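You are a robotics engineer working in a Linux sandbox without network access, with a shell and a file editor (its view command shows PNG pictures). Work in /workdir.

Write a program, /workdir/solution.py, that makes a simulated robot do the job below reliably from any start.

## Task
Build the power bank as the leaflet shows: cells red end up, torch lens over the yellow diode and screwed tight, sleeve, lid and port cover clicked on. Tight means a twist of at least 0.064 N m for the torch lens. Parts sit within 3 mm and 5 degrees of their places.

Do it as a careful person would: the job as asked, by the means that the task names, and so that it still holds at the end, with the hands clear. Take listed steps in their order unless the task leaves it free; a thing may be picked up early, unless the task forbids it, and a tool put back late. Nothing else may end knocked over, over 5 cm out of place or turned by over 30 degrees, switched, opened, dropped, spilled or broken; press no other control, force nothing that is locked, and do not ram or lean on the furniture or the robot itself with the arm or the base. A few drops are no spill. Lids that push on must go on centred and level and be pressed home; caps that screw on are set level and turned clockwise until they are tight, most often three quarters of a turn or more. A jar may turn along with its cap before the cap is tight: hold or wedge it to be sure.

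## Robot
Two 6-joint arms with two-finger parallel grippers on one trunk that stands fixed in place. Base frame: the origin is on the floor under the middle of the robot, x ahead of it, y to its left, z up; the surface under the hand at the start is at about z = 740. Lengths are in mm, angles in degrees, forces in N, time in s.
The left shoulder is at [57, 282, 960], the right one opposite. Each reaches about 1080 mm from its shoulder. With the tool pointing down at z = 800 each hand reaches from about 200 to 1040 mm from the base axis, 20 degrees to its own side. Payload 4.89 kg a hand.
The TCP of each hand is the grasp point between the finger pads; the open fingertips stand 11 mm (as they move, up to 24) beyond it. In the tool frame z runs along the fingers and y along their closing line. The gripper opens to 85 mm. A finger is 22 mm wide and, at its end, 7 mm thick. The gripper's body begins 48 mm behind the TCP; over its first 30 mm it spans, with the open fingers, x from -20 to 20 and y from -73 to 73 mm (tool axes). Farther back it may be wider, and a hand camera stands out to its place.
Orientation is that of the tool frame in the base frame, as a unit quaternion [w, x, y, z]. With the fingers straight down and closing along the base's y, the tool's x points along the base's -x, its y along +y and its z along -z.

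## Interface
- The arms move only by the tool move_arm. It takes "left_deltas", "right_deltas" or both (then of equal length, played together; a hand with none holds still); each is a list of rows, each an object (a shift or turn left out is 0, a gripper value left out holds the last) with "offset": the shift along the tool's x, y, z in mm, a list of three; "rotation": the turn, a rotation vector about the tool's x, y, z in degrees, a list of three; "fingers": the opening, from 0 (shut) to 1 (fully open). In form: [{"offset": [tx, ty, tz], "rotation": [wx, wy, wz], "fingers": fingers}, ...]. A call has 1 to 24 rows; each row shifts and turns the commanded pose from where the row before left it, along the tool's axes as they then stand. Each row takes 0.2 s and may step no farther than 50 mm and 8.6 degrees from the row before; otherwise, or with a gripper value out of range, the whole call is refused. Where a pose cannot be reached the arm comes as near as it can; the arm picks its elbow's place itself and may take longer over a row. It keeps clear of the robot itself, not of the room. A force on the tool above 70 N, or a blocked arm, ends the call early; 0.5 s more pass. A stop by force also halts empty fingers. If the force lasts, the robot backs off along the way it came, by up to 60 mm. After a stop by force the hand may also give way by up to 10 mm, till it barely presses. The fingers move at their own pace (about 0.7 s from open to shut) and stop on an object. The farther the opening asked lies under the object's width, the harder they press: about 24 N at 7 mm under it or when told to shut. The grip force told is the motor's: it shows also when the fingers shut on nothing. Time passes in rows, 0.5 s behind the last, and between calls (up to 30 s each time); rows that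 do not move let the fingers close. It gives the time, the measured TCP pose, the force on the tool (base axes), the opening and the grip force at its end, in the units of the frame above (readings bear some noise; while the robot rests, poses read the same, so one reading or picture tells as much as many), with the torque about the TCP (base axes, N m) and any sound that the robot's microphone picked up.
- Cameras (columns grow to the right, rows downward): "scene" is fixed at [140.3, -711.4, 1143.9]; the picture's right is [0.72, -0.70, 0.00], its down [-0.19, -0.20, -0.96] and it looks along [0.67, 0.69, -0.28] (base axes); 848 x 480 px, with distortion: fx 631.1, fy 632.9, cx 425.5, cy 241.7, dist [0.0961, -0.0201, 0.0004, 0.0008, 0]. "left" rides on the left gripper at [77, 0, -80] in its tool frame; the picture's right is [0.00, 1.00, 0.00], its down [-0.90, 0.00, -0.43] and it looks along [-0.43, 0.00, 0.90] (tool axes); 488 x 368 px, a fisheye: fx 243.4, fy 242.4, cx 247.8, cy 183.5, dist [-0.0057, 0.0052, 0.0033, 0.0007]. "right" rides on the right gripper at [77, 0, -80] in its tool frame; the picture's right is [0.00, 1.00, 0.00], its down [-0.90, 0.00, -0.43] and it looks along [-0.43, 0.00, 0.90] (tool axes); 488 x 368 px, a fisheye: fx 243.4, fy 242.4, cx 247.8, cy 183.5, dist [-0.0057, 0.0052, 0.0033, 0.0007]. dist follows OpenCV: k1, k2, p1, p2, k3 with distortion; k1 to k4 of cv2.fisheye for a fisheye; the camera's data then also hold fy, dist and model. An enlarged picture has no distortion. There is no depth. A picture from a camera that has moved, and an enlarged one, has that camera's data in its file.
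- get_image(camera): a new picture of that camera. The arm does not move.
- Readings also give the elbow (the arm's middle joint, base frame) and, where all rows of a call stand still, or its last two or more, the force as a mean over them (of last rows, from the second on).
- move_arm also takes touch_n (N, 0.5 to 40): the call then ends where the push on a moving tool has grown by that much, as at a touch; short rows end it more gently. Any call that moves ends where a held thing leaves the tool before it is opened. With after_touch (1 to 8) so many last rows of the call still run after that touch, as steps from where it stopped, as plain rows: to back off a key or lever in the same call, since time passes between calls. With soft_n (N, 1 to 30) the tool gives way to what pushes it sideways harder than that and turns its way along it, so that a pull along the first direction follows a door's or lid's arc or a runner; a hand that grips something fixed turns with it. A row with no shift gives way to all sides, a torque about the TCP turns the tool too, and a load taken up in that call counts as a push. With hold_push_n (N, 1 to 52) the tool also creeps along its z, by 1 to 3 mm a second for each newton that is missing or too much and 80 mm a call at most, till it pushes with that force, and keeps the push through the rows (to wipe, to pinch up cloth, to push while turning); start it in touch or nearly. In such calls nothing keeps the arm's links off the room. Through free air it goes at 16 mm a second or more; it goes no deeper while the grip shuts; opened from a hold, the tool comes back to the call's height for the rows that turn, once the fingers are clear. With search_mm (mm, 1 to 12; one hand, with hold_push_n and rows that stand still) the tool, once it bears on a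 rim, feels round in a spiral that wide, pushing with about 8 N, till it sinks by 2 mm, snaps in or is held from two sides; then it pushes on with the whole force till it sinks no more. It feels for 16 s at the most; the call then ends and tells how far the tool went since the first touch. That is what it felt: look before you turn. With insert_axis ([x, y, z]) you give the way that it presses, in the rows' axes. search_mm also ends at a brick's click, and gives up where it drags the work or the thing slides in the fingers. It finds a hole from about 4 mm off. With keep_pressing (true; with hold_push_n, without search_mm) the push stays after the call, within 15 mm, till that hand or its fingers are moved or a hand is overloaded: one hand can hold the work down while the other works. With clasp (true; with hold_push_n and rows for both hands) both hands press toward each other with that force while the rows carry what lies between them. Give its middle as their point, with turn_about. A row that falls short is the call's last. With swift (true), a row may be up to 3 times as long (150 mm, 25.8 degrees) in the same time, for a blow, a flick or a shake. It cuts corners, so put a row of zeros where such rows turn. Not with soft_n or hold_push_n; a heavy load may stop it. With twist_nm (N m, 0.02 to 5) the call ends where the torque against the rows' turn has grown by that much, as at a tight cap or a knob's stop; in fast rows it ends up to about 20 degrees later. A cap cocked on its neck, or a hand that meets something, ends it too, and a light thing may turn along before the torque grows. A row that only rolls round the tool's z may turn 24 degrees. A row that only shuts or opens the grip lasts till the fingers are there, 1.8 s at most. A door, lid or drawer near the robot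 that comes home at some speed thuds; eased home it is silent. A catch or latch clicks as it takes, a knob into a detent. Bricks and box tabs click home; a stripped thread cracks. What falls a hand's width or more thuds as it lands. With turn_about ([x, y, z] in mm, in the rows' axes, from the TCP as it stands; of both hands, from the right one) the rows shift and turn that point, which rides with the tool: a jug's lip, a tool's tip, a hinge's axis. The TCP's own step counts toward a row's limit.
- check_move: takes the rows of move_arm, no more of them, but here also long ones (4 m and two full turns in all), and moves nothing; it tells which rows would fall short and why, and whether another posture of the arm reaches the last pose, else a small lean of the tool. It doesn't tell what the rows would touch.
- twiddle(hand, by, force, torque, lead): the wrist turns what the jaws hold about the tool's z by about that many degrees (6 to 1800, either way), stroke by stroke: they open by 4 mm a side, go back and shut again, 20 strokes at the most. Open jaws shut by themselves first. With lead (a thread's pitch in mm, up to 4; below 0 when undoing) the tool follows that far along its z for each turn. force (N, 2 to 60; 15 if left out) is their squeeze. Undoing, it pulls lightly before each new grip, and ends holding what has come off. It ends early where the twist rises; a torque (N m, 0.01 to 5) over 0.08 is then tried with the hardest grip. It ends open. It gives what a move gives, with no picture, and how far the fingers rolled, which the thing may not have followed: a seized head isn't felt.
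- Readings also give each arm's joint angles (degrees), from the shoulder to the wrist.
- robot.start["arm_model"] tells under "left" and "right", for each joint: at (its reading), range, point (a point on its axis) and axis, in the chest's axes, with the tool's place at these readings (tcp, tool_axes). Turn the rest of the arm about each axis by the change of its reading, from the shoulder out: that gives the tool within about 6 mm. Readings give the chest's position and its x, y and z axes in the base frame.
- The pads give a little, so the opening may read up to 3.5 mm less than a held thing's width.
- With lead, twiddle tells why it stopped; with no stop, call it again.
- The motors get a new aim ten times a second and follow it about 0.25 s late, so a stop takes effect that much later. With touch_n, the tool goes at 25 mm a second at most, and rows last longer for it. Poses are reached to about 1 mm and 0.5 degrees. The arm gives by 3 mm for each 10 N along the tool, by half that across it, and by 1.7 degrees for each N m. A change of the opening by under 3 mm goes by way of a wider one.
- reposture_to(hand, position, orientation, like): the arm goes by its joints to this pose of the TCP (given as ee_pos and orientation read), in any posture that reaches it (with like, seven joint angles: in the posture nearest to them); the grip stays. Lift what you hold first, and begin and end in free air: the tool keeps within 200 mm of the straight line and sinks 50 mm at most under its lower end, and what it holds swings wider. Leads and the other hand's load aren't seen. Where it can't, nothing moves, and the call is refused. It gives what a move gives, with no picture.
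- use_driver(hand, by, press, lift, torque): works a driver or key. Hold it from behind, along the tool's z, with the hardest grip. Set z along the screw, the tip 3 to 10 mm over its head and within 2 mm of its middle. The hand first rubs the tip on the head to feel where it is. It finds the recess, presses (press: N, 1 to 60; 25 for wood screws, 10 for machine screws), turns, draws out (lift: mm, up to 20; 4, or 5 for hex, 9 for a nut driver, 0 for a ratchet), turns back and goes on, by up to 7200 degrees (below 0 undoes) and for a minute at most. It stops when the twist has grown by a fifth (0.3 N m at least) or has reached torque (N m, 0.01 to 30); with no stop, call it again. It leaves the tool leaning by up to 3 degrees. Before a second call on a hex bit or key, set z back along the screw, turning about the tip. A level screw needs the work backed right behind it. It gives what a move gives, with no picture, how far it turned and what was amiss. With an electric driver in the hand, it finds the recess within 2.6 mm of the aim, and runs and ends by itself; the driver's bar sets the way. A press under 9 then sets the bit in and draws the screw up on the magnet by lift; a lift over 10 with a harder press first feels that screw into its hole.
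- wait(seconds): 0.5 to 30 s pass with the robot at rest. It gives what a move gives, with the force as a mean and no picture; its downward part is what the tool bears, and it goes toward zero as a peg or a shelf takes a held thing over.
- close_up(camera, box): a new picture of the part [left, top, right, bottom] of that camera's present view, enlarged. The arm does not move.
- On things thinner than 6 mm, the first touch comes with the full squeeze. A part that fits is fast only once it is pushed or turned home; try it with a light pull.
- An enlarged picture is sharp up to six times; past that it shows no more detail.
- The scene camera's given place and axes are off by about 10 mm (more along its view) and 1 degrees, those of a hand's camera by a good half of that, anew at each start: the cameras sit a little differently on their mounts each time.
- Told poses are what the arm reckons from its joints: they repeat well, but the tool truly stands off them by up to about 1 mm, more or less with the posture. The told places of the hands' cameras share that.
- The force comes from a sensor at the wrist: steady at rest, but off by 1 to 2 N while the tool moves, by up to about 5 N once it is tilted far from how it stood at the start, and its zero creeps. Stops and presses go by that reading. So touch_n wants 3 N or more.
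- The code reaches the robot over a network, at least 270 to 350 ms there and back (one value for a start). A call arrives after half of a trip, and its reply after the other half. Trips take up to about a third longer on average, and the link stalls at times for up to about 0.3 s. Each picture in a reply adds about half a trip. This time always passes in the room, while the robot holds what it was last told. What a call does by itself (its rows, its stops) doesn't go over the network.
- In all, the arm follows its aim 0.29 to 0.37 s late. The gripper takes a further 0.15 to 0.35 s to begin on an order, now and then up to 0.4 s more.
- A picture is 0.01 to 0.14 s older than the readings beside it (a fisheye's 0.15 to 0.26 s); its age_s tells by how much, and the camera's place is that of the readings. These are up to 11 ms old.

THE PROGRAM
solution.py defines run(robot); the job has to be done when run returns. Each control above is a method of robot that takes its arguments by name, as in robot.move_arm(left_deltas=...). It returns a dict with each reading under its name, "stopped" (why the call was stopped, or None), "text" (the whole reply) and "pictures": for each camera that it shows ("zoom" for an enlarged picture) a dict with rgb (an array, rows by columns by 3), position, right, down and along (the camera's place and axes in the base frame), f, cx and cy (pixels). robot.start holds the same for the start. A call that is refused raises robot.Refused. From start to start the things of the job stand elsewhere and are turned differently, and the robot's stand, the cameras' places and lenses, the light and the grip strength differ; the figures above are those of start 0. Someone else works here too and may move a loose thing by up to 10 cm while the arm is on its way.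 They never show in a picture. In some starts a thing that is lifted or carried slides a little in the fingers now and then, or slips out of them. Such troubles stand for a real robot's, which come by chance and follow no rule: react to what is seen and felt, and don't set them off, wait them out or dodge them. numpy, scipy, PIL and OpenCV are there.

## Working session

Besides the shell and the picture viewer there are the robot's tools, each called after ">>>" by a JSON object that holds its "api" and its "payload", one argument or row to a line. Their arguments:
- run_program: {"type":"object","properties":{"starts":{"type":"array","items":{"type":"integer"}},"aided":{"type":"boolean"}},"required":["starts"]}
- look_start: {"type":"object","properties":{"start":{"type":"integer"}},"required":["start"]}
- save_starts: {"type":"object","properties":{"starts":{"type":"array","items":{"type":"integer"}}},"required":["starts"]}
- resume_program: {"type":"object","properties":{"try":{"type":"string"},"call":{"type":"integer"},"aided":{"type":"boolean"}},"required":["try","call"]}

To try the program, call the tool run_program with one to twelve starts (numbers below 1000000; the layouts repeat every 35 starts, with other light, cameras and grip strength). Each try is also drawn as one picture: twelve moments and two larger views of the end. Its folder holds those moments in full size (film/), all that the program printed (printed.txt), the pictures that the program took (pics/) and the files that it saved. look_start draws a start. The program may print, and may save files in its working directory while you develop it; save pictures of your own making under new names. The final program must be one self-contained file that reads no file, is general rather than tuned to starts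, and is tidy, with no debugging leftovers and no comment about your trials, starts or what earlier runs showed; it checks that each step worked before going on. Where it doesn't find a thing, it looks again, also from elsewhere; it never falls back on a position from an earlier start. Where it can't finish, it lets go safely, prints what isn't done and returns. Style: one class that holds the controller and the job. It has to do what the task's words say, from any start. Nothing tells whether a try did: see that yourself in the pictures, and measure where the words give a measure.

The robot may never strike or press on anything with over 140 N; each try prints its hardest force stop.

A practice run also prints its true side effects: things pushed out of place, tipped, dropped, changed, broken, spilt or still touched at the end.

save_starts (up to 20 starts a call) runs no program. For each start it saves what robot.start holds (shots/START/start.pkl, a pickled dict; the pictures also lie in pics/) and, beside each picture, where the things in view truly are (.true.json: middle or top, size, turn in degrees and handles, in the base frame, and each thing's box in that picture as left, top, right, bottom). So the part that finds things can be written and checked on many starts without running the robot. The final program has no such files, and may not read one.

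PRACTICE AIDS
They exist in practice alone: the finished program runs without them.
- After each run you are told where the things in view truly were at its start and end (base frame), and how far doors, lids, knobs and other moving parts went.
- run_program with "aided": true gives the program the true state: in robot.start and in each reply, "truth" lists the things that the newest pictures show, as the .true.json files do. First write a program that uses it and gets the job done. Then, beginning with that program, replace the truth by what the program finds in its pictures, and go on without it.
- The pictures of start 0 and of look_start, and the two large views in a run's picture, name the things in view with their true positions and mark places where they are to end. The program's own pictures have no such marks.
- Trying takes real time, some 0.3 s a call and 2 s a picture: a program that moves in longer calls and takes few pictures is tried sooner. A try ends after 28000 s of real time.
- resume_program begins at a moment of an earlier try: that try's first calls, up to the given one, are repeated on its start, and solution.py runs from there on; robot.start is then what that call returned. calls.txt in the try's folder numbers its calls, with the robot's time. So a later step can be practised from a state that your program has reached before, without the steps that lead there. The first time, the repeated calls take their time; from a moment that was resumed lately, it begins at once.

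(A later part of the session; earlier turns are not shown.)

>>> {"api": "run_program", "payload": {
  "starts": [62,63,64,65,66,67,68,69,70,71,72,73],
  "aided": true
}}

```text
start 62: the program ran to its end; ended at 1020 s after 395 calls; force stops 0; side effects: none; picture: runs/050_start62/film.png
truly, at the start (base frame, mm): minus plate middle [810.0, -300.0, 757.0], turned -90.0 degrees; deep cell holder middle [828.0, -145.0, 763.0], turned 111.0 degrees; battery cell middle [795.0, 155.0, 780.0], turned -90.0 degrees; battery cell middle [795.0, 113.0, 780.0], turned -43.0 degrees; battery cell middle [795.0, 71.0, 780.0], turned 4.0 degrees; battery cell middle [795.0, 29.0, 780.0], turned 51.0 degrees; battery cell middle [795.0, -13.0, 780.0], turned 98.0 degrees; battery cell middle [855.0, 155.0, 780.0], turned 145.0 degrees; battery cell middle [855.0, 113.0, 780.0], turned -168.0 degrees; battery cell middle [855.0, 71.0, 780.0], turned -121.0 degrees; battery cell middle [855.0, 29.0, 780.0], turned -74.0 degrees; battery cell middle [855.0, -13.0, 780.0], turned -27.0 degrees; shallow cell holder middle [695.0, -41.0, 750.0], turned 53.0 degrees; plus plate middle [892.0, -440.0, 757.0], turned -90.0 degrees; circuit board middle [975.0, -300.0, 760.0], turned -90.0 degrees; case sleeve middle [965.0, 140.0, 785.0], turned -90.0 degrees
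truly, at the end (base frame, mm): minus plate middle [914.0, -145.0, 753.0], turned -91.0 degrees; deep cell holder middle [915.0, -145.0, 769.0], turned 90.0 degrees; battery cell middle [904.0, -188.0, 786.0], turned -112.0 degrees; battery cell middle [905.0, -144.0, 786.0], turned -72.0 degrees; battery cell middle [905.0, -102.0, 786.0], turned -23.0 degrees; battery cell middle [926.0, -123.0, 786.0], turned 73.0 degrees; battery cell middle [905.0, -166.0, 786.0], turned 132.0 degrees; battery cell middle [905.0, -123.0, 786.0], turned 161.0 degrees; battery cell middle [926.0, -188.0, 786.0], turned -154.0 degrees; battery cell middle [926.0, -145.0, 786.0], turned -113.0 degrees; shallow cell holder middle [915.0, -145.0, 819.0], turned 90.0 degrees; plus plate middle [915.0, -145.0, 822.0], turned -90.0 degrees; circuit board middle [915.0, -145.0, 826.0], turned -90.0 degrees; case sleeve middle [915.0, -145.0, 795.0], turned -90.0 degrees; top lid middle [915.0, -145.0, 837.0], turned -90.0 degrees; torch lens middle [915.0, -183.0, 848.0], turned -70.0 degrees
(pop test)
(test shove ['pop'] )
Trying again: the torch lens is not fast yet.
The power bank is built.
calls 395 pics 87 real s 1245 cpu 61

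start 63: the program ran to its end; ended at 1036 s after 352 calls; force stops 0; side effects: none; picture: runs/050_start63/film.png
truly, at the start (base frame, mm): minus plate middle [760.0, -100.0, 757.0], turned -90.0 degrees; deep cell holder middle [657.0, -76.0, 759.0], turned 45.0 degrees; battery cell middle [745.0, 355.0, 780.0], turned -90.0 degrees; battery cell middle [745.0, 313.0, 780.0], turned -43.0 degrees; battery cell middle [745.0, 271.0, 780.0], turned 4.0 degrees; battery cell middle [745.0, 229.0, 780.0], turned 51.0 degrees; battery cell middle [745.0, 187.0, 780.0], turned 98.0 degrees; battery cell middle [805.0, 355.0, 780.0], turned 145.0 degrees; battery cell middle [805.0, 313.0, 780.0], turned -168.0 degrees; battery cell middle [805.0, 271.0, 780.0], turned -121.0 degrees; battery cell middle [805.0, 229.0, 780.0], turned -74.0 degrees; battery cell middle [805.0, 187.0, 780.0], turned -27.0 degrees; shallow cell holder middle [637.0, 154.0, 750.0], turned 78.0 degrees; plus plate middle [842.0, -240.0, 757.0], turned -90.0 degrees; circuit board middle [925.0, -100.0, 760.0], turned -90.0 degrees; case sleeve middle [915.0, 340.0, 785.0], turned -90.0 degrees
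truly, at the end (base frame, mm): minus plate middle [866.0, 55.0, 753.0], turned -90.0 degrees; deep cell holder middle [865.0, 54.0, 769.0], turned 90.0 degrees; battery cell middle [854.0, 11.0, 786.0], turned -112.0 degrees; battery cell middle [854.0, 54.0, 786.0], turned -100.0 degrees; battery cell middle [854.0, 97.0, 786.0], turned 38.0 degrees; battery cell middle [854.0, 33.0, 786.0], turned 131.0 degrees; battery cell middle [854.0, 75.0, 786.0], turned 130.0 degrees; battery cell middle [876.0, 12.0, 786.0], turned -112.0 degrees; shallow cell holder middle [865.0, 54.0, 819.0], turned 90.0 degrees; plus plate middle [865.0, 55.0, 822.0], turned -90.0 degrees; circuit board middle [865.0, 54.0, 826.0], turned -90.0 degrees; case sleeve middle [865.0, 55.0, 795.0], turned -90.0 degrees; top lid middle [865.0, 55.0, 836.0], turned -90.0 degrees; torch lens middle [866.0, 17.0, 847.0], turned -150.0 degrees; port cover middle [865.0, 81.0, 846.0], turned 88.0 degrees; blue t-shirt middle [712.0, -471.0, 796.0], its own corners (two of the hem, then the upper outer ends) [[650.0, -532.0, 745.0], [698.0, -524.0, 745.0], [831.0, -474.0, 745.0], [714.0, -566.0, 745.0]], the middle of its top edge [779.0, -465.0, 815.0], 11% lying open
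Trying again: the sleeve was not where it had been seen.
The power bank is built.
calls 352 pics 101 real s 1315 cpu 169

start 64: the program ran to its end; ended at 2029 s after 645 calls; force stops 0; side effects: none; picture: runs/050_start64/film.png
truly, at the start (base frame, mm): minus plate middle [760.0, -200.0, 757.0], turned -90.0 degrees; deep cell holder middle [642.0, -105.0, 755.0], turned 60.0 degrees; battery cell middle [745.0, 255.0, 780.0], turned -90.0 degrees; battery cell middle [745.0, 213.0, 780.0], turned -43.0 degrees; battery cell middle [745.0, 171.0, 780.0], turned 4.0 degrees; battery cell middle [745.0, 129.0, 780.0], turned 51.0 degrees; battery cell middle [745.0, 87.0, 780.0], turned 98.0 degrees; battery cell middle [805.0, 255.0, 780.0], turned 145.0 degrees; battery cell middle [805.0, 213.0, 780.0], turned -168.0 degrees; battery cell middle [805.0, 171.0, 780.0], turned -121.0 degrees; battery cell middle [805.0, 129.0, 780.0], turned -74.0 degrees; battery cell middle [805.0, 87.0, 780.0], turned -27.0 degrees; shallow cell holder middle [693.0, 5.0, 756.0], turned -170.0 degrees; plus plate middle [842.0, -340.0, 757.0], turned -90.0 degrees; circuit board middle [925.0, -200.0, 760.0], turned -90.0 degrees; case sleeve middle [915.0, 240.0, 785.0], turned -90.0 degrees
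truly, at the end (base frame, mm): minus plate middle [865.0, -45.0, 753.0], turned -90.0 degrees; deep cell holder middle [865.0, -45.0, 769.0], turned 89.0 degrees; battery cell middle [854.0, -88.0, 786.0], turned -124.0 degrees; battery cell middle [854.0, -45.0, 786.0], turned -27.0 degrees; battery cell middle [854.0, -2.0, 786.0], turned -21.0 degrees; battery cell middle [875.0, -67.0, 786.0], turned 31.0 degrees; battery cell middle [875.0, -24.0, 786.0], turned 88.0 degrees; battery cell middle [854.0, -66.0, 786.0], turned 118.0 degrees; battery cell middle [854.0, -24.0, 786.0], turned -156.0 degrees; battery cell middle [875.0, -88.0, 786.0], turned -157.0 degrees; battery cell middle [875.0, -45.0, 786.0], turned -112.0 degrees; battery cell middle [876.0, -2.0, 786.0], turned -47.0 degrees; shallow cell holder middle [865.0, -45.0, 819.0], turned -91.0 degrees; plus plate middle [865.0, -45.0, 822.0], turned -91.0 degrees; circuit board middle [865.0, -45.0, 826.0], turned -91.0 degrees; case sleeve middle [865.0, -45.0, 795.0], turned -91.0 degrees
Trying again: the plus plate left the fingers.
Trying again: the plus plate was not caught.
Trying again: the plus plate was not caught.
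Trying again: the plus plate left the fingers.
Trying again: the plus plate did not go where it was pushed.
Trying again: the circuit board left the fingers.
The power bank is built.
calls 645 pics 230 real s 2357 cpu 468

start 65: the program ran to its end; ended at 1200 s after 437 calls; force stops 0; side effects: none; picture: runs/050_start65/film.png
truly, at the start (base frame, mm): minus plate middle [760.0, -150.0, 757.0], turned -90.0 degrees; deep cell holder middle [651.0, -70.0, 759.0], turned -146.0 degrees; battery cell middle [745.0, 305.0, 780.0], turned -90.0 degrees; battery cell middle [745.0, 263.0, 780.0], turned -43.0 degrees; battery cell middle [745.0, 221.0, 780.0], turned 4.0 degrees; battery cell middle [745.0, 179.0, 780.0], turned 51.0 degrees; battery cell middle [745.0, 137.0, 780.0], turned 98.0 degrees; battery cell middle [805.0, 305.0, 780.0], turned 145.0 degrees; battery cell middle [805.0, 263.0, 780.0], turned -168.0 degrees; battery cell middle [805.0, 221.0, 780.0], turned -121.0 degrees; battery cell middle [805.0, 179.0, 780.0], turned -74.0 degrees; battery cell middle [805.0, 137.0, 780.0], turned -27.0 degrees; shallow cell holder middle [842.0, -150.0, 758.0], turned -90.0 degrees; plus plate middle [842.0, -290.0, 757.0], turned -90.0 degrees; circuit board middle [925.0, -150.0, 760.0], turned -90.0 degrees; case sleeve middle [915.0, 290.0, 785.0], turned -90.0 degrees
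truly, at the end (base frame, mm): minus plate middle [865.0, 6.0, 753.0], turned -90.0 degrees; deep cell holder middle [865.0, 5.0, 769.0], turned -90.0 degrees; battery cell middle [854.0, -16.0, 786.0], turned -91.0 degrees; battery cell middle [854.0, 27.0, 786.0], turned -5.0 degrees; battery cell middle [854.0, 48.0, 786.0], turned 37.0 degrees; battery cell middle [875.0, -16.0, 786.0], turned 74.0 degrees; battery cell middle [876.0, 27.0, 786.0], turned 118.0 degrees; battery cell middle [854.0, 5.0, 786.0], turned 131.0 degrees; battery cell middle [853.0, -38.0, 786.0], turned -160.0 degrees; battery cell middle [875.0, -38.0, 786.0], turned -111.0 degrees; battery cell middle [876.0, 5.0, 786.0], turned -67.0 degrees; battery cell middle [876.0, 48.0, 786.0], turned -16.0 degrees; shallow cell holder middle [865.0, 5.0, 819.0], turned -90.0 degrees; plus plate middle [865.0, 5.0, 822.0], turned -90.0 degrees; circuit board middle [864.0, 5.0, 826.0], turned -90.0 degrees; case sleeve middle [865.0, 5.0, 795.0], turned -90.0 degrees
(pop test)
Trying again: the cell left the fingers.
Trying again: the torch lens was not caught.
(test shove ['pop'] )
Trying again: the torch lens is not fast yet.
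(test pull ['pop'] )
The power bank is built.
calls 437 pics 101 real s 1489 cpu 122

start 66: the program ran to its end; ended at 896 s after 326 calls; force stops 0; side effects: none; picture: runs/050_start66/film.png
truly, at the start (base frame, mm): minus plate middle [810.0, -250.0, 757.0], turned -90.0 degrees; deep cell holder middle [783.0, -117.0, 763.0], turned 64.0 degrees; battery cell middle [795.0, 205.0, 780.0], turned -90.0 degrees; battery cell middle [795.0, 163.0, 780.0], turned -43.0 degrees; battery cell middle [795.0, 121.0, 780.0], turned 4.0 degrees; battery cell middle [795.0, 79.0, 780.0], turned 51.0 degrees; battery cell middle [795.0, 37.0, 780.0], turned 98.0 degrees; battery cell middle [855.0, 205.0, 780.0], turned 145.0 degrees; battery cell middle [855.0, 163.0, 780.0], turned -168.0 degrees; battery cell middle [855.0, 121.0, 780.0], turned -121.0 degrees; battery cell middle [855.0, 79.0, 780.0], turned -74.0 degrees; battery cell middle [855.0, 37.0, 780.0], turned -27.0 degrees; shallow cell holder middle [753.0, -365.0, 758.0], turned 150.0 degrees; plus plate middle [892.0, -390.0, 757.0], turned -90.0 degrees; circuit board middle [975.0, -250.0, 760.0], turned -90.0 degrees; case sleeve middle [965.0, 190.0, 785.0], turned -90.0 degrees
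truly, at the end (base frame, mm): minus plate middle [915.0, -94.0, 753.0], turned -91.0 degrees; deep cell holder middle [915.0, -95.0, 769.0], turned 90.0 degrees; battery cell middle [904.0, -138.0, 786.0], turned -111.0 degrees; battery cell middle [904.0, -95.0, 786.0], turned -71.0 degrees; battery cell middle [904.0, -52.0, 786.0], turned -23.0 degrees; battery cell middle [925.0, -117.0, 786.0], turned 29.0 degrees; battery cell middle [925.0, -74.0, 786.0], turned 74.0 degrees; battery cell middle [904.0, -117.0, 786.0], turned 132.0 degrees; battery cell middle [904.0, -74.0, 786.0], turned 159.0 degrees; battery cell middle [925.0, -138.0, 786.0], turned -156.0 degrees; battery cell middle [925.0, -95.0, 786.0], turned -112.0 degrees; battery cell middle [926.0, -52.0, 786.0], turned -46.0 degrees; shallow cell holder middle [915.0, -95.0, 819.0], turned 90.0 degrees; plus plate middle [914.0, -96.0, 822.0], turned -90.0 degrees; circuit board middle [915.0, -95.0, 826.0], turned -90.0 degrees; case sleeve middle [915.0, -95.0, 795.0], turned -90.0 degrees
The power bank is built.
calls 326 pics 88 real s 1045 cpu 62

start 67: the program ran to its end; ended at 954 s after 335 calls; force stops 0; side effects: none; picture: runs/050_start67/film.png
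truly, at the start (base frame, mm): minus plate middle [760.0, -200.0, 757.0], turned -90.0 degrees; deep cell holder middle [724.0, -330.0, 763.0], turned 13.0 degrees; battery cell middle [745.0, 255.0, 780.0], turned -90.0 degrees; battery cell middle [745.0, 213.0, 780.0], turned -43.0 degrees; battery cell middle [745.0, 171.0, 780.0], turned 4.0 degrees; battery cell middle [745.0, 129.0, 780.0], turned 51.0 degrees; battery cell middle [745.0, 87.0, 780.0], turned 98.0 degrees; battery cell middle [805.0, 255.0, 780.0], turned 145.0 degrees; battery cell middle [805.0, 213.0, 780.0], turned -168.0 degrees; battery cell middle [805.0, 171.0, 780.0], turned -121.0 degrees; battery cell middle [805.0, 129.0, 780.0], turned -74.0 degrees; battery cell middle [837.0, 67.0, 780.0], turned -89.0 degrees; shallow cell holder middle [672.0, -58.0, 754.0], turned 106.0 degrees; plus plate middle [842.0, -340.0, 757.0], turned -90.0 degrees; circuit board middle [925.0, -200.0, 760.0], turned -90.0 degrees; case sleeve middle [915.0, 240.0, 785.0], turned -90.0 degrees
truly, at the end (base frame, mm): minus plate middle [866.0, -44.0, 753.0], turned -90.0 degrees; deep cell holder middle [865.0, -45.0, 769.0], turned 90.0 degrees; battery cell middle [854.0, -88.0, 786.0], turned -119.0 degrees; battery cell middle [855.0, -45.0, 786.0], turned -26.0 degrees; battery cell middle [855.0, -2.0, 786.0], turned -20.0 degrees; battery cell middle [876.0, -67.0, 786.0], turned 32.0 degrees; battery cell middle [876.0, -24.0, 786.0], turned 89.0 degrees; battery cell middle [855.0, -67.0, 786.0], turned 118.0 degrees; battery cell middle [855.0, -24.0, 786.0], turned -154.0 degrees; battery cell middle [876.0, -88.0, 786.0], turned -155.0 degrees; battery cell middle [876.0, -45.0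, 786.0], turned -113.0 degrees; battery cell middle [876.0, -2.0, 786.0], turned -98.0 degrees; shallow cell holder middle [865.0, -45.0, 819.0], turned 90.0 degrees; plus plate middle [865.0, -46.0, 822.0], turned -90.0 degrees; circuit board middle [865.0, -46.0, 826.0], turned -90.0 degrees; case sleeve middle [865.0, -45.0, 795.0], turned -90.0 degrees
Trying again: the shallow holder was not caught.
The power bank is built.
calls 335 pics 93 real s 1198 cpu 134

start 68: the program ran to its end; ended at 1050 s after 396 calls; force stops 0; side effects: none; picture: runs/050_start68/film.png
truly, at the start (base frame, mm): minus plate middle [760.0, -250.0, 757.0], turned -90.0 degrees; deep cell holder middle [665.0, -140.0, 755.0], turned 73.0 degrees; battery cell middle [745.0, 205.0, 780.0], turned -90.0 degrees; battery cell middle [745.0, 163.0, 780.0], turned -43.0 degrees; battery cell middle [745.0, 121.0, 780.0], turned 4.0 degrees; battery cell middle [745.0, 79.0, 780.0], turned 51.0 degrees; battery cell middle [745.0, 37.0, 780.0], turned 98.0 degrees; battery cell middle [805.0, 205.0, 780.0], turned 145.0 degrees; battery cell middle [805.0, 163.0, 780.0], turned -168.0 degrees; battery cell middle [805.0, 121.0, 780.0], turned -121.0 degrees; battery cell middle [805.0, 79.0, 780.0], turned -74.0 degrees; battery cell middle [805.0, 37.0, 780.0], turned -27.0 degrees; shallow cell holder middle [616.0, -345.0, 750.0], turned 81.0 degrees; plus plate middle [842.0, -390.0, 757.0], turned -90.0 degrees; circuit board middle [925.0, -250.0, 760.0], turned -90.0 degrees; case sleeve middle [915.0, 190.0, 785.0], turned -90.0 degrees
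truly, at the end (base frame, mm): minus plate middle [865.0, -94.0, 753.0], turned -91.0 degrees; deep cell holder middle [865.0, -94.0, 769.0], turned 90.0 degrees; battery cell middle [853.0, -137.0, 786.0], turned -112.0 degrees; battery cell middle [853.0, -94.0, 786.0], turned -71.0 degrees; battery cell middle [854.0, -51.0, 786.0], turned -22.0 degrees; battery cell middle [875.0, -116.0, 786.0], turned 31.0 degrees; battery cell middle [875.0, -73.0, 786.0], turned 76.0 degrees; battery cell middle [854.0, -115.0, 786.0], turned 134.0 degrees; battery cell middle [854.0, -73.0, 786.0], turned 162.0 degrees; battery cell middle [875.0, -137.0, 786.0], turned -154.0 degrees; battery cell middle [875.0, -94.0, 786.0], turned -113.0 degrees; battery cell middle [875.0, -51.0, 786.0], turned -47.0 degrees; shallow cell holder middle [864.0, -94.0, 819.0], turned 90.0 degrees; plus plate middle [864.0, -94.0, 822.0], turned -90.0 degrees; circuit board middle [864.0, -94.0, 826.0], turned -90.0 degrees; case sleeve middle [865.0, -95.0, 795.0], turned -90.0 degrees
(pop test)
(test shove ['pop'] )
(test pull ['pop'] )
The power bank is built.
calls 396 pics 87 real s 1283 cpu 59

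start 69: the program ran to its end; ended at 1005 s after 350 calls; force stops 0; side effects: none; picture: runs/050_start69/film.png
truly, at the start (base frame, mm): minus plate middle [760.0, -200.0, 757.0], turned -90.0 degrees; deep cell holder middle [675.0, -370.0, 760.0], turned 19.0 degrees; battery cell middle [745.0, 255.0, 780.0], turned -90.0 degrees; battery cell middle [745.0, 213.0, 780.0], turned -43.0 degrees; battery cell middle [745.0, 171.0, 780.0], turned 4.0 degrees; battery cell middle [745.0, 129.0, 780.0], turned 51.0 degrees; battery cell middle [745.0, 87.0, 780.0], turned 98.0 degrees; battery cell middle [805.0, 255.0, 780.0], turned 145.0 degrees; battery cell middle [805.0, 213.0, 780.0], turned -168.0 degrees; battery cell middle [805.0, 171.0, 780.0], turned -121.0 degrees; battery cell middle [805.0, 129.0, 780.0], turned -74.0 degrees; battery cell middle [805.0, 87.0, 780.0], turned -27.0 degrees; shallow cell holder middle [647.0, -203.0, 750.0], turned -95.0 degrees; plus plate middle [842.0, -340.0, 757.0], turned -90.0 degrees; circuit board middle [925.0, -200.0, 760.0], turned -90.0 degrees; case sleeve middle [915.0, 240.0, 785.0], turned -90.0 degrees
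truly, at the end (base frame, mm): minus plate middle [864.0, -44.0, 753.0], turned -90.0 degrees; deep cell holder middle [865.0, -45.0, 769.0], turned 89.0 degrees; battery cell middle [853.0, -87.0, 786.0], turned -121.0 degrees; battery cell middle [854.0, -44.0, 786.0], turned -26.0 degrees; battery cell middle [854.0, -2.0, 786.0], turned -21.0 degrees; battery cell middle [875.0, -66.0, 786.0], turned 31.0 degrees; battery cell middle [875.0, -23.0, 786.0], turned 90.0 degrees; battery cell middle [853.0, -66.0, 786.0], turned 119.0 degrees; battery cell middle [854.0, -23.0, 786.0], turned -154.0 degrees; battery cell middle [875.0, -88.0, 786.0], turned -157.0 degrees; battery cell middle [875.0, -45.0, 786.0], turned -114.0 degrees; battery cell middle [876.0, -2.0, 786.0], turned -49.0 degrees; shallow cell holder middle [865.0, -45.0, 819.0], turned -91.0 degrees; plus plate middle [864.0, -44.0, 822.0], turned -91.0 degrees; circuit board middle [864.0, -45.0, 826.0], turned -91.0 degrees; case sleeve middle [865.0, -44.0, 795.0], turned -91.0 degrees
Trying again: the deep holder left the fingers.
Trying again: the cell left the fingers.
The power bank is built.
calls 350 pics 100 real s 1252 cpu 134

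start 70: the program ran to its end; ended at 824 s after 316 calls; force stops 0; side effects: none; picture: runs/050_start70/film.png
truly, at the start (base frame, mm): minus plate middle [760.0, -200.0, 757.0], turned -90.0 degrees; deep cell holder middle [755.0, -356.0, 763.0], turned -87.0 degrees; battery cell middle [745.0, 255.0, 780.0], turned -90.0 degrees; battery cell middle [745.0, 213.0, 780.0], turned -43.0 degrees; battery cell middle [745.0, 171.0, 780.0], turned 4.0 degrees; battery cell middle [745.0, 129.0, 780.0], turned 51.0 degrees; battery cell middle [745.0, 87.0, 780.0], turned 98.0 degrees; battery cell middle [805.0, 255.0, 780.0], turned 145.0 degrees; battery cell middle [805.0, 213.0, 780.0], turned -168.0 degrees; battery cell middle [805.0, 171.0, 780.0], turned -121.0 degrees; battery cell middle [805.0, 129.0, 780.0], turned -74.0 degrees; battery cell middle [805.0, 87.0, 780.0], turned -27.0 degrees; shallow cell holder middle [634.0, -77.0, 750.0], turned 63.0 degrees; plus plate middle [842.0, -340.0, 757.0], turned -90.0 degrees; circuit board middle [925.0, -200.0, 760.0], turned -90.0 degrees; case sleeve middle [915.0, 240.0, 785.0], turned -90.0 degrees
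truly, at the end (base frame, mm): minus plate middle [865.0, -45.0, 753.0], turned -90.0 degrees; deep cell holder middle [865.0, -45.0, 769.0], turned 89.0 degrees; battery cell middle [853.0, -88.0, 786.0], turned -120.0 degrees; battery cell middle [854.0, -45.0, 786.0], turned -26.0 degrees; battery cell middle [855.0, -2.0, 786.0], turned -20.0 degrees; battery cell middle [876.0, -67.0, 786.0], turned 31.0 degrees; battery cell middle [876.0, -24.0, 786.0], turned 90.0 degrees; battery cell middle [854.0, -67.0, 786.0], turned 117.0 degrees; battery cell middle [855.0, -23.0, 786.0], turned -154.0 degrees; battery cell middle [875.0, -88.0, 786.0], turned -158.0 degrees; battery cell middle [876.0, -2.0, 786.0], turned -50.0 degrees; shallow cell holder middle [865.0, -45.0, 819.0], turned 89.0 degrees; plus plate middle [865.0, -45.0, 822.0], turned -91.0 degrees; circuit board middle [865.0, -45.0, 826.0], turned -91.0 degrees; case sleeve middle [865.0, -45.0, 795.0], turned -91.0 degrees; top lid middle [865.0, -45.0, 836.0], turned -91.0 degrees
The power bank is built.
calls 316 pics 86 real s 989 cpu 57

start 71: the program ran to its end; ended at 2313 s after 623 calls; force stops 0; side effects: pb cell0 on the floor; picture: runs/050_start71/film.png
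truly, at the start (base frame, mm): minus plate middle [760.0, -200.0, 757.0], turned -90.0 degrees; deep cell holder middle [760.0, -340.0, 763.0], turned -90.0 degrees; battery cell middle [745.0, 255.0, 780.0], turned -90.0 degrees; battery cell middle [745.0, 213.0, 780.0], turned -43.0 degrees; battery cell middle [745.0, 171.0, 780.0], turned 4.0 degrees; battery cell middle [745.0, 129.0, 780.0], turned 51.0 degrees; battery cell middle [745.0, 87.0, 780.0], turned 98.0 degrees; battery cell middle [805.0, 255.0, 780.0], turned 145.0 degrees; battery cell middle [805.0, 213.0, 780.0], turned -168.0 degrees; battery cell middle [805.0, 171.0, 780.0], turned -121.0 degrees; battery cell middle [805.0, 129.0, 780.0], turned -74.0 degrees; battery cell middle [805.0, 87.0, 780.0], turned -27.0 degrees; shallow cell holder middle [652.0, 51.0, 754.0], turned -174.0 degrees; plus plate middle [842.0, -340.0, 757.0], turned -90.0 degrees; circuit board middle [925.0, -200.0, 760.0], turned -90.0 degrees; case sleeve middle [915.0, 240.0, 785.0], turned -90.0 degrees
truly, at the end (base frame, mm): minus plate middle [864.0, -44.0, 753.0], turned -90.0 degrees; deep cell holder middle [864.0, -44.0, 769.0], turned -90.0 degrees; battery cell middle [314.0, 328.0, 9.0], turned 119.0 degrees; battery cell middle [854.0, -45.0, 786.0], turned -25.0 degrees; battery cell middle [853.0, -2.0, 786.0], turned -18.0 degrees; battery cell middle [875.0, -66.0, 786.0], turned 30.0 degrees; battery cell middle [875.0, -23.0, 786.0], turned 89.0 degrees; battery cell middle [854.0, -66.0, 786.0], turned 119.0 degrees; battery cell middle [854.0, -23.0, 786.0], turned -156.0 degrees; battery cell middle [876.0, -87.0, 786.0], turned -156.0 degrees; battery cell middle [875.0, -45.0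, 786.0], turned -114.0 degrees; battery cell middle [875.0, -2.0, 786.0], turned -49.0 degrees; shallow cell holder middle [652.0, 51.0, 754.0], turned -174.0 degrees; plus plate middle [842.0, -340.0, 757.0], turned -90.0 degrees; circuit board middle [925.0, -200.0, 760.0], turned -90.0 degrees; case sleeve middle [915.0, 240.0, 785.0], turned -90.0 degrees
Trying again: the cell left the fingers.
Trying again: the cell left the fingers.
Stopped: the cell was not found. Not done: cell, shallow holder, plus plate, circuit board, sleeve, lid, torch lens, port cover.
calls 623 pics 259 real s 2602 cpu 921

start 72: the program ran to its end; ended at 834 s after 309 calls; force stops 0; side effects: none; picture: runs/050_start72/film.png
truly, at the start (base frame, mm): minus plate middle [760.0, -300.0, 757.0], turned -90.0 degrees; deep cell holder middle [735.0, -431.0, 763.0], turned 86.0 degrees; battery cell middle [756.0, 202.0, 780.0], turned 3.0 degrees; battery cell middle [745.0, 113.0, 780.0], turned -43.0 degrees; battery cell middle [745.0, 71.0, 780.0], turned 4.0 degrees; battery cell middle [745.0, 29.0, 780.0], turned 51.0 degrees; battery cell middle [745.0, -13.0, 780.0], turned 98.0 degrees; battery cell middle [805.0, 155.0, 780.0], turned 145.0 degrees; battery cell middle [805.0, 113.0, 780.0], turned -168.0 degrees; battery cell middle [805.0, 71.0, 780.0], turned -121.0 degrees; battery cell middle [805.0, 29.0, 780.0], turned -74.0 degrees; battery cell middle [849.0, -38.0, 780.0], turned 87.0 degrees; shallow cell holder middle [728.0, -164.0, 758.0], turned 160.0 degrees; plus plate middle [842.0, -440.0, 757.0], turned -90.0 degrees; circuit board middle [925.0, -300.0, 760.0], turned -90.0 degrees; case sleeve middle [915.0, 140.0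, 785.0], turned -90.0 degrees
truly, at the end (base frame, mm): minus plate middle [865.0, -144.0, 753.0], turned -90.0 degrees; deep cell holder middle [865.0, -145.0, 769.0], turned 90.0 degrees; battery cell middle [854.0, -123.0, 786.0], turned 161.0 degrees; shallow cell holder middle [865.0, -145.0, 819.0], turned -91.0 degrees; plus plate middle [865.0, -145.0, 822.0], turned -91.0 degrees; circuit board middle [864.0, -145.0, 826.0], turned -91.0 degrees; case sleeve middle [865.0, -145.0, 795.0], turned -91.0 degrees; top lid middle [865.0, -145.0, 836.0], turned -91.0 degrees; torch lens middle [865.0, -183.0, 847.0], turned 170.0 degrees; port cover middle [865.0, -119.0, 846.0], turned 90.0 degrees
The power bank is built.
calls 309 pics 86 real s 979 cpu 57

start 73: the program ran to its end; ended at 2825 s after 823 calls; force stops 0; side effects: none; picture: runs/050_start73/film.png
truly, at the start (base frame, mm): minus plate middle [760.0, -150.0, 757.0], turned -90.0 degrees; deep cell holder middle [732.0, -280.0, 763.0], turned 108.0 degrees; battery cell middle [745.0, 305.0, 780.0], turned -90.0 degrees; battery cell middle [745.0, 263.0, 780.0], turned -43.0 degrees; battery cell middle [745.0, 221.0, 780.0], turned 4.0 degrees; battery cell middle [745.0, 179.0, 780.0], turned 51.0 degrees; battery cell middle [745.0, 137.0, 780.0], turned 98.0 degrees; battery cell middle [805.0, 305.0, 780.0], turned 145.0 degrees; battery cell middle [805.0, 263.0, 780.0], turned -168.0 degrees; battery cell middle [805.0, 221.0, 780.0], turned -121.0 degrees; battery cell middle [805.0, 179.0, 780.0], turned -74.0 degrees; battery cell middle [805.0, 137.0, 780.0], turned -27.0 degrees; shallow cell holder middle [647.0, -116.0, 750.0], turned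 101.0 degrees; plus plate middle [842.0, -290.0, 757.0], turned -90.0 degrees; circuit board middle [925.0, -150.0, 760.0], turned -90.0 degrees; case sleeve middle [915.0, 290.0, 785.0], turned -90.0 degrees
truly, at the end (base frame, mm): minus plate middle [864.0, 6.0, 753.0], turned -90.0 degrees; deep cell holder middle [864.0, 5.0, 769.0], turned 90.0 degrees; battery cell middle [741.0, 354.0, 764.0], turned 176.0 degrees; battery cell middle [853.0, 5.0, 786.0], turned -100.0 degrees; battery cell middle [853.0, 49.0, 786.0], turned 40.0 degrees; battery cell middle [875.0, -16.0, 786.0], turned 77.0 degrees; battery cell middle [875.0, 26.0, 786.0], turned 120.0 degrees; battery cell middle [853.0, -16.0, 786.0], turned 131.0 degrees; battery cell middle [853.0, 26.0, 786.0], turned -138.0 degrees; battery cell middle [875.0, -37.0, 786.0], turned -112.0 degrees; battery cell middle [875.0, 5.0, 786.0], turned -68.0 degrees; battery cell middle [875.0, 48.0, 786.0], turned -19.0 degrees; shallow cell holder middle [647.0, -116.0, 750.0], turned 101.0 degrees; plus plate middle [842.0, -290.0, 757.0], turned -90.0 degrees; circuit board middle [925.0, -150.0, 760.0], turned -90.0 degrees; case sleeve middle [915.0, 290.0, 785.0], turned -90.0 degrees
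Trying again: the cell left the fingers.
Trying again: the cell was not where it had been seen.
Stopped: the cell was not found. Not done: cell, shallow holder, plus plate, circuit board, sleeve, lid, torch lens, port cover.
calls 823 pics 356 real s 3208 cpu 1121
```

```bash
cd /workdir; for s in 62 63 64 65 66 67 68 69 70 72; do f=runs/050_start$s/log.txt; echo == $s; grep -E "heard|twiddle|rolled|TROUBLE" $f | cut -c1-230 | sed -e 's/ at \[[^]]*\]//' | awk '/insert>lower.*snap|click_home.*snap/{p=1} p' ; grep -c "screw_on n6" $f; grep "screw_on n6" $f | tail -3 | sed -e 's/.*Tz//' | tr '\n' ' '; echo; done
```

```text
== 62
244 t597/731 r fit>insert>lower n4 F [-0.5, 1.7, -2.5] Tz 0.03 w 51.5 TOUCH {'heard': 'snap'}
276 t682/822 r fit>fasten>click_home n4 F [-0.7, 0.7, 14.2] Tz 0.02 w 51.5  {'heard': 'snap'}
294 t750/895 r fit>fasten>screw_on n0 F [-0.3, 0.6, -0.1] Tz 0.03 w 37.8  {'fingers rolled': 500.0, 'strokes': 4}
298 t756/909 r fit>fasten>screw_on n4 F [0.3, -1.5, 0.6] Tz 0.02 w 25.0  {'heard': 'pop'}
301 t800/979 r fit>fasten>screw_on n0 F [0.0, 0.5, -0.2] Tz 0.03 w 37.8  {'fingers rolled': 500.0, 'strokes': 4}
302 t814/1004 r fit>fasten>screw_on n0 F [0.2, 0.1, -0.3] Tz 0.03 w 37.8 the twist at the wrist rose to the torque asked for {'fingers rolled': 39.0, 'strokes': 2}
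    TROUBLE the torch lens is not fast yet
309 t833/1018 r <genexpr>>reseat>click_home n4 F [0.5, -0.5, 3.8] Tz 0.02 w 51.9  {'heard': 'snap'}
329 t871/1071 r reseat>click_home>ease n5 F [0.5, 0.1, -1.0] Tz 0.03 w 51.9  {'heard': 'pop'}
331 t875/1076 r <genexpr>>reseat>let_go n4 F [0.0, 0.4, -0.7] Tz 0.02 w 64.0  {'heard': 'snap'}
372 t967/1189 r adopt>fasten>screw_on n0 F [0.1, 0.9, -0.4] Tz 0.01 w 37.4 the twist at the wrist rose to the torque asked for {'fingers rolled': 1.0, 'strokes': 2}
389 t1006/1233 r fit>insert>lower n6 F [0.0, 1.5, 0.0] Tz 0.0 w 12.1 TOUCH {'heard': 'snap'}
4
 0.07 w 25.0    0.11 w 25.0    0.13 w 25.0   
== 63
265 t737/979 l fit>insert>lower n4 F [-0.4, 0.9, -2.2] Tz 0.0 w 51.6 TOUCH {'heard': 'snap'}
288 t784/1050 l fit>fasten>click_home n4 F [-0.2, -0.7, 15.9] Tz -0.01 w 51.6  {'heard': 'snap'}
316 t892/1149 l fit>fasten>screw_on n0 F [0.4, -0.3, 0.6] Tz 0.01 w 38.0  {'fingers rolled': 500.0, 'strokes': 4}
317 t931/1194 l fit>fasten>screw_on n0 F [0.6, -0.2, 0.2] Tz 0.0 w 38.0  {'fingers rolled': 500.0, 'strokes': 4}
318 t953/1220 l fit>fasten>screw_on n0 F [0.1, -0.5, 0.2] Tz 0.0 w 38.0 the twist at the wrist rose to the torque asked for {'fingers rolled': 42.0, 'strokes': 3}
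345 t1019/1299 r fit>insert>lower n6 F [-1.2, 0.5, -0.5] Tz -0.02 w 12.0 TOUCH {'heard': 'snap'}
11
 0.01 w 24.8    0.08 w 24.8    0.15 w 24.8   
== 64
578 t1791/2024 l fit>insert>lower n4 F [-1.3, -2.3, -1.3] Tz 0.04 w 51.5 TOUCH {'heard': 'snap'}
600 t1836/2093 l fit>fasten>click_home n4 F [-1.6, 0.6, 15.4] Tz 0.04 w 51.5  {'heard': 'snap'}
619 t1910/2201 r fit>fasten>screw_on n0 F [-0.3, -0.5, 1.4] Tz 0.04 w 37.6  {'fingers rolled': 500.0, 'strokes': 4}
620 t1950/2260 r fit>fasten>screw_on n0 F [-0.1, -0.7, 1.1] Tz 0.04 w 37.6  {'fingers rolled': 500.0, 'strokes': 4}
621 t1972/2288 r fit>fasten>screw_on n0 F [0.1, -0.5, 1.3] Tz 0.06 w 37.6 the twist at the wrist rose to the torque asked for {'fingers rolled': 51.0, 'strokes': 3}
639 t2014/2343 r fit>insert>lower n6 F [-0.4, -0.7, 1.9] Tz 0.05 w 11.9 TOUCH {'heard': 'snap'}
5
 0.13 w 24.8    0.14 w 24.8    0.16 w 24.8   
== 65
267 t684/836 l fit>fasten>click_home n4 F [0.1, 2.3, 2.4] Tz 0.01 w 51.5  {'heard': 'snap'}
288 t728/918 l fit>fasten>click_home n4 F [-1.1, 0.8, 15.7] Tz 0.04 w 51.5  {'heard': 'snap'}
    TROUBLE the torch lens was not caught
324 t882/1105 r fit>fasten>screw_on n0 F [-0.1, -0.1, 0.1] Tz 0.0 w 37.6  {'fingers rolled': 500.0, 'strokes': 4}
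328 t889/1119 r fit>fasten>screw_on n4 F [-0.1, -1.9, 1.2] Tz 0.0 w 24.8  {'heard': 'pop'}
331 t932/1185 r fit>fasten>screw_on n0 F [-0.1, 0.2, 0.7] Tz 0.0 w 37.6  {'fingers rolled': 500.0, 'strokes': 4}
332 t947/1209 r fit>fasten>screw_on n0 F [0.0, 1.0, 0.3] Tz -0.02 w 37.6 the twist at the wrist rose to the torque asked for {'fingers rolled': 39.0, 'strokes': 2}
    TROUBLE the torch lens is not fast yet
338 t966/1222 l <genexpr>>reseat>grip n1 F [3.3, 0.2, 0.7] Tz 0.05 w 52.1  {'heard': 'snap'}
369 t1043/1326 r adopt>fasten>screw_on n0 F [0.1, 0.6, 0.2] Tz 0.0 w 37.3 the twist at the wrist rose to the torque asked for {'fingers rolled': 1.0, 'strokes': 2}
387 t1086/1366 r fit>insert>lower n6 F [-0.4, -1.9, 0.1] Tz 0.02 w 11.9 TOUCH {'heard': 'snap'}
389 t1090/1372 r fit>fasten>ease n5 F [0.2, -0.4, 0.5] Tz 0.01 w 11.9  {'heard': 'pop'}
433 t1189/1480 r <genexpr>>reseat>click_home n4 F [-0.5, -0.9, 0.9] Tz 0.01 w 11.9  {'heard': 'snap'}
5
 0.06 w 24.8    0.09 w 24.8    0.1 w 24.8   
== 66
245 t608/745 r fit>fasten>click_home n4 F [-1.7, 1.5, 1.3] Tz -0.1 w 51.5  {'heard': 'snap'}
276 t691/836 r fit>fasten>click_home n4 F [-1.9, 1.2, 13.7] Tz -0.02 w 51.5  {'heard': 'snap'}
294 t759/910 r fit>fasten>screw_on n0 F [-0.4, 0.6, 0.0] Tz -0.02 w 38.2  {'fingers rolled': 500.0, 'strokes': 4}
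295 t798/955 r fit>fasten>screw_on n0 F [-0.7, 0.6, -0.5] Tz -0.03 w 38.2  {'fingers rolled': 500.0, 'strokes': 4}
296 t813/973 r fit>fasten>screw_on n0 F [-0.2, 0.4, -0.1] Tz -0.02 w 38.2 the twist at the wrist rose to the torque asked for {'fingers rolled': 39.0, 'strokes': 2}
319 t878/1031 r fit>insert>lower n6 F [0.4, -0.9, 1.7] Tz -0.02 w 11.9  {'heard': 'snap'}
5
 0.04 w 24.8    0.07 w 24.8    0.08 w 24.8   
== 67
264 t711/928 l fit>insert>lower n4 F [0.1, -1.2, -1.8] Tz -0.05 w 51.4 TOUCH {'heard': 'snap'}
287 t756/985 l fit>fasten>click_home n4 F [-0.3, -1.8, 13.8] Tz -0.08 w 51.4  {'heard': 'snap'}
306 t830/1058 r fit>fasten>screw_on n0 F [0.1, -0.4, -1.4] Tz 0.04 w 37.4  {'fingers rolled': 500.0, 'strokes': 4}
307 t869/1103 r fit>fasten>screw_on n0 F [0.1, -0.2, -0.9] Tz 0.03 w 37.4  {'fingers rolled': 500.0, 'strokes': 4}
308 t892/1130 r fit>fasten>screw_on n0 F [0.3, -0.4, -1.4] Tz 0.04 w 37.4 the twist at the wrist rose to the torque asked for {'fingers rolled': 52.0, 'strokes': 3}
329 t940/1186 r fit>insert>lower n6 F [-1.4, -1.0, -2.3] Tz 0.02 w 11.9 TOUCH {'heard': 'snap'}
8
 0.13 w 24.8    0.14 w 24.8    0.19 w 24.5   
== 68
242 t610/730 r fit>insert>lower n4 F [-0.5, -0.6, -2.0] Tz 0.02 w 51.5 TOUCH {'heard': 'snap'}
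275 t699/828 r fit>fasten>click_home n4 F [-3.5, -1.9, 15.5] Tz -0.01 w 51.5  {'heard': 'snap'}
293 t769/910 r fit>fasten>screw_on n0 F [-0.3, -0.9, -0.4] Tz 0.0 w 37.5  {'fingers rolled': 500.0, 'strokes': 4}
294 t810/958 r fit>fasten>screw_on n0 F [-0.7, -1.4, -1.1] Tz 0.0 w 37.5  {'fingers rolled': 500.0, 'strokes': 4}
295 t825/977 r fit>fasten>screw_on n0 F [-0.2, -0.7, -1.0] Tz 0.0 w 37.5 the twist at the wrist rose to the torque asked for {'fingers rolled': 38.0, 'strokes': 2}
305 t846/1006 r fit>fasten n4 F [-0.5, -4.6, 1.2] Tz 0.02 w 24.8  {'heard': 'pop'}
316 t871/1032 r <genexpr>>reseat>click_home n4 F [-0.6, -1.3, 4.4] Tz 0.01 w 51.5  {'heard': 'snap'}
348 t944/1131 r fit>insert>lower n6 F [0.1, -2.1, 0.1] Tz 0.01 w 12.1 TOUCH {'heard': 'snap'}
350 t948/1139 r fit>fasten>ease n5 F [-0.1, -0.6, 0.1] Tz 0.02 w 12.1  {'heard': 'pop'}
392 t1039/1274 r <genexpr>>reseat>grip n1 F [-0.4, -1.8, 1.4] Tz -0.01 w 12.1  {'heard': 'snap'}
3
 0.06 w 24.8    0.07 w 24.8    0.07 w 24.8   
== 69
280 t759/942 l fit>insert>lower n4 F [1.6, 0.5, -2.0] Tz 0.03 w 51.5 TOUCH {'heard': 'snap'}
303 t806/1028 l fit>fasten>click_home n4 F [-1.6, 0.9, 14.0] Tz 0.04 w 51.5  {'heard': 'snap'}
322 t880/1109 r fit>fasten>screw_on n0 F [-0.3, -1.3, -0.6] Tz 0.01 w 38.2  {'fingers rolled': 500.0, 'strokes': 4}
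323 t920/1155 r fit>fasten>screw_on n0 F [0.1, -1.4, -0.2] Tz 0.02 w 38.2  {'fingers rolled': 500.0, 'strokes': 4}
324 t943/1182 r fit>fasten>screw_on n0 F [-0.2, -0.9, -0.4] Tz 0.01 w 37.4 the twist at the wrist rose to the torque asked for {'fingers rolled': 51.0, 'strokes': 3}
344 t990/1238 r fit>insert>lower n6 F [-0.9, -1.7, 0.1] Tz 0.01 w 11.9 TOUCH {'heard': 'snap'}
7
 0.09 w 24.8    0.12 w 24.8    0.12 w 24.8   
== 70
241 t578/702 l fit>insert>lower n4 F [-0.1, 0.2, -1.6] Tz 0.01 w 51.6 TOUCH {'heard': 'snap'}
266 t626/766 l fit>fasten>click_home n4 F [-1.9, -1.2, 14.3] Tz -0.04 w 51.6  {'heard': 'snap'}
285 t698/844 r fit>fasten>screw_on n0 F [0.3, -0.6, -0.8] Tz 0.03 w 37.6  {'fingers rolled': 500.0, 'strokes': 4}
286 t737/889 r fit>fasten>screw_on n0 F [0.4, 0.7, 0.1] Tz 0.04 w 37.6  {'fingers rolled': 500.0, 'strokes': 4}
287 t760/917 r fit>fasten>screw_on n0 F [0.4, 1.1, -0.5] Tz 0.02 w 37.6 the twist at the wrist rose to the torque asked for {'fingers rolled': 52.0, 'strokes': 3}
309 t809/974 r fit>insert>lower n6 F [-0.6, -0.5, -0.4] Tz 0.04 w 12.0 TOUCH {'heard': 'snap'}
9
 0.1 w 24.8    0.12 w 24.8    0.14 w 24.8   
== 72
242 t604/712 r fit>insert>lower n4 F [1.2, -0.5, -0.8] Tz 0.01 w 51.5 TOUCH {'heard': 'snap'}
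263 t648/770 r fit>fasten>click_home n4 F [2.2, 0.1, 13.3] Tz 0.06 w 51.5  {'heard': 'snap'}
281 t718/852 r fit>fasten>screw_on n0 F [0.2, -0.6, -0.2] Tz 0.01 w 38.0  {'fingers rolled': 500.0, 'strokes': 4}
282 t758/901 r fit>fasten>screw_on n0 F [0.1, 0.1, -0.7] Tz -0.01 w 38.0  {'fingers rolled': 500.0, 'strokes': 4}
283 t774/920 r fit>fasten>screw_on n0 F [0.1, 0.1, -0.3] Tz 0.0 w 38.0 the twist at the wrist rose to the torque asked for {'fingers rolled': 38.0, 'strokes': 2}
303 t820/966 r fit>insert>lower n6 F [0.0, 0.0, 0.9] Tz -0.01 w 12.0 TOUCH {'heard': 'snap'}
5
 0.06 w 24.7    0.1 w 24.7    0.11 w 24.7   
```

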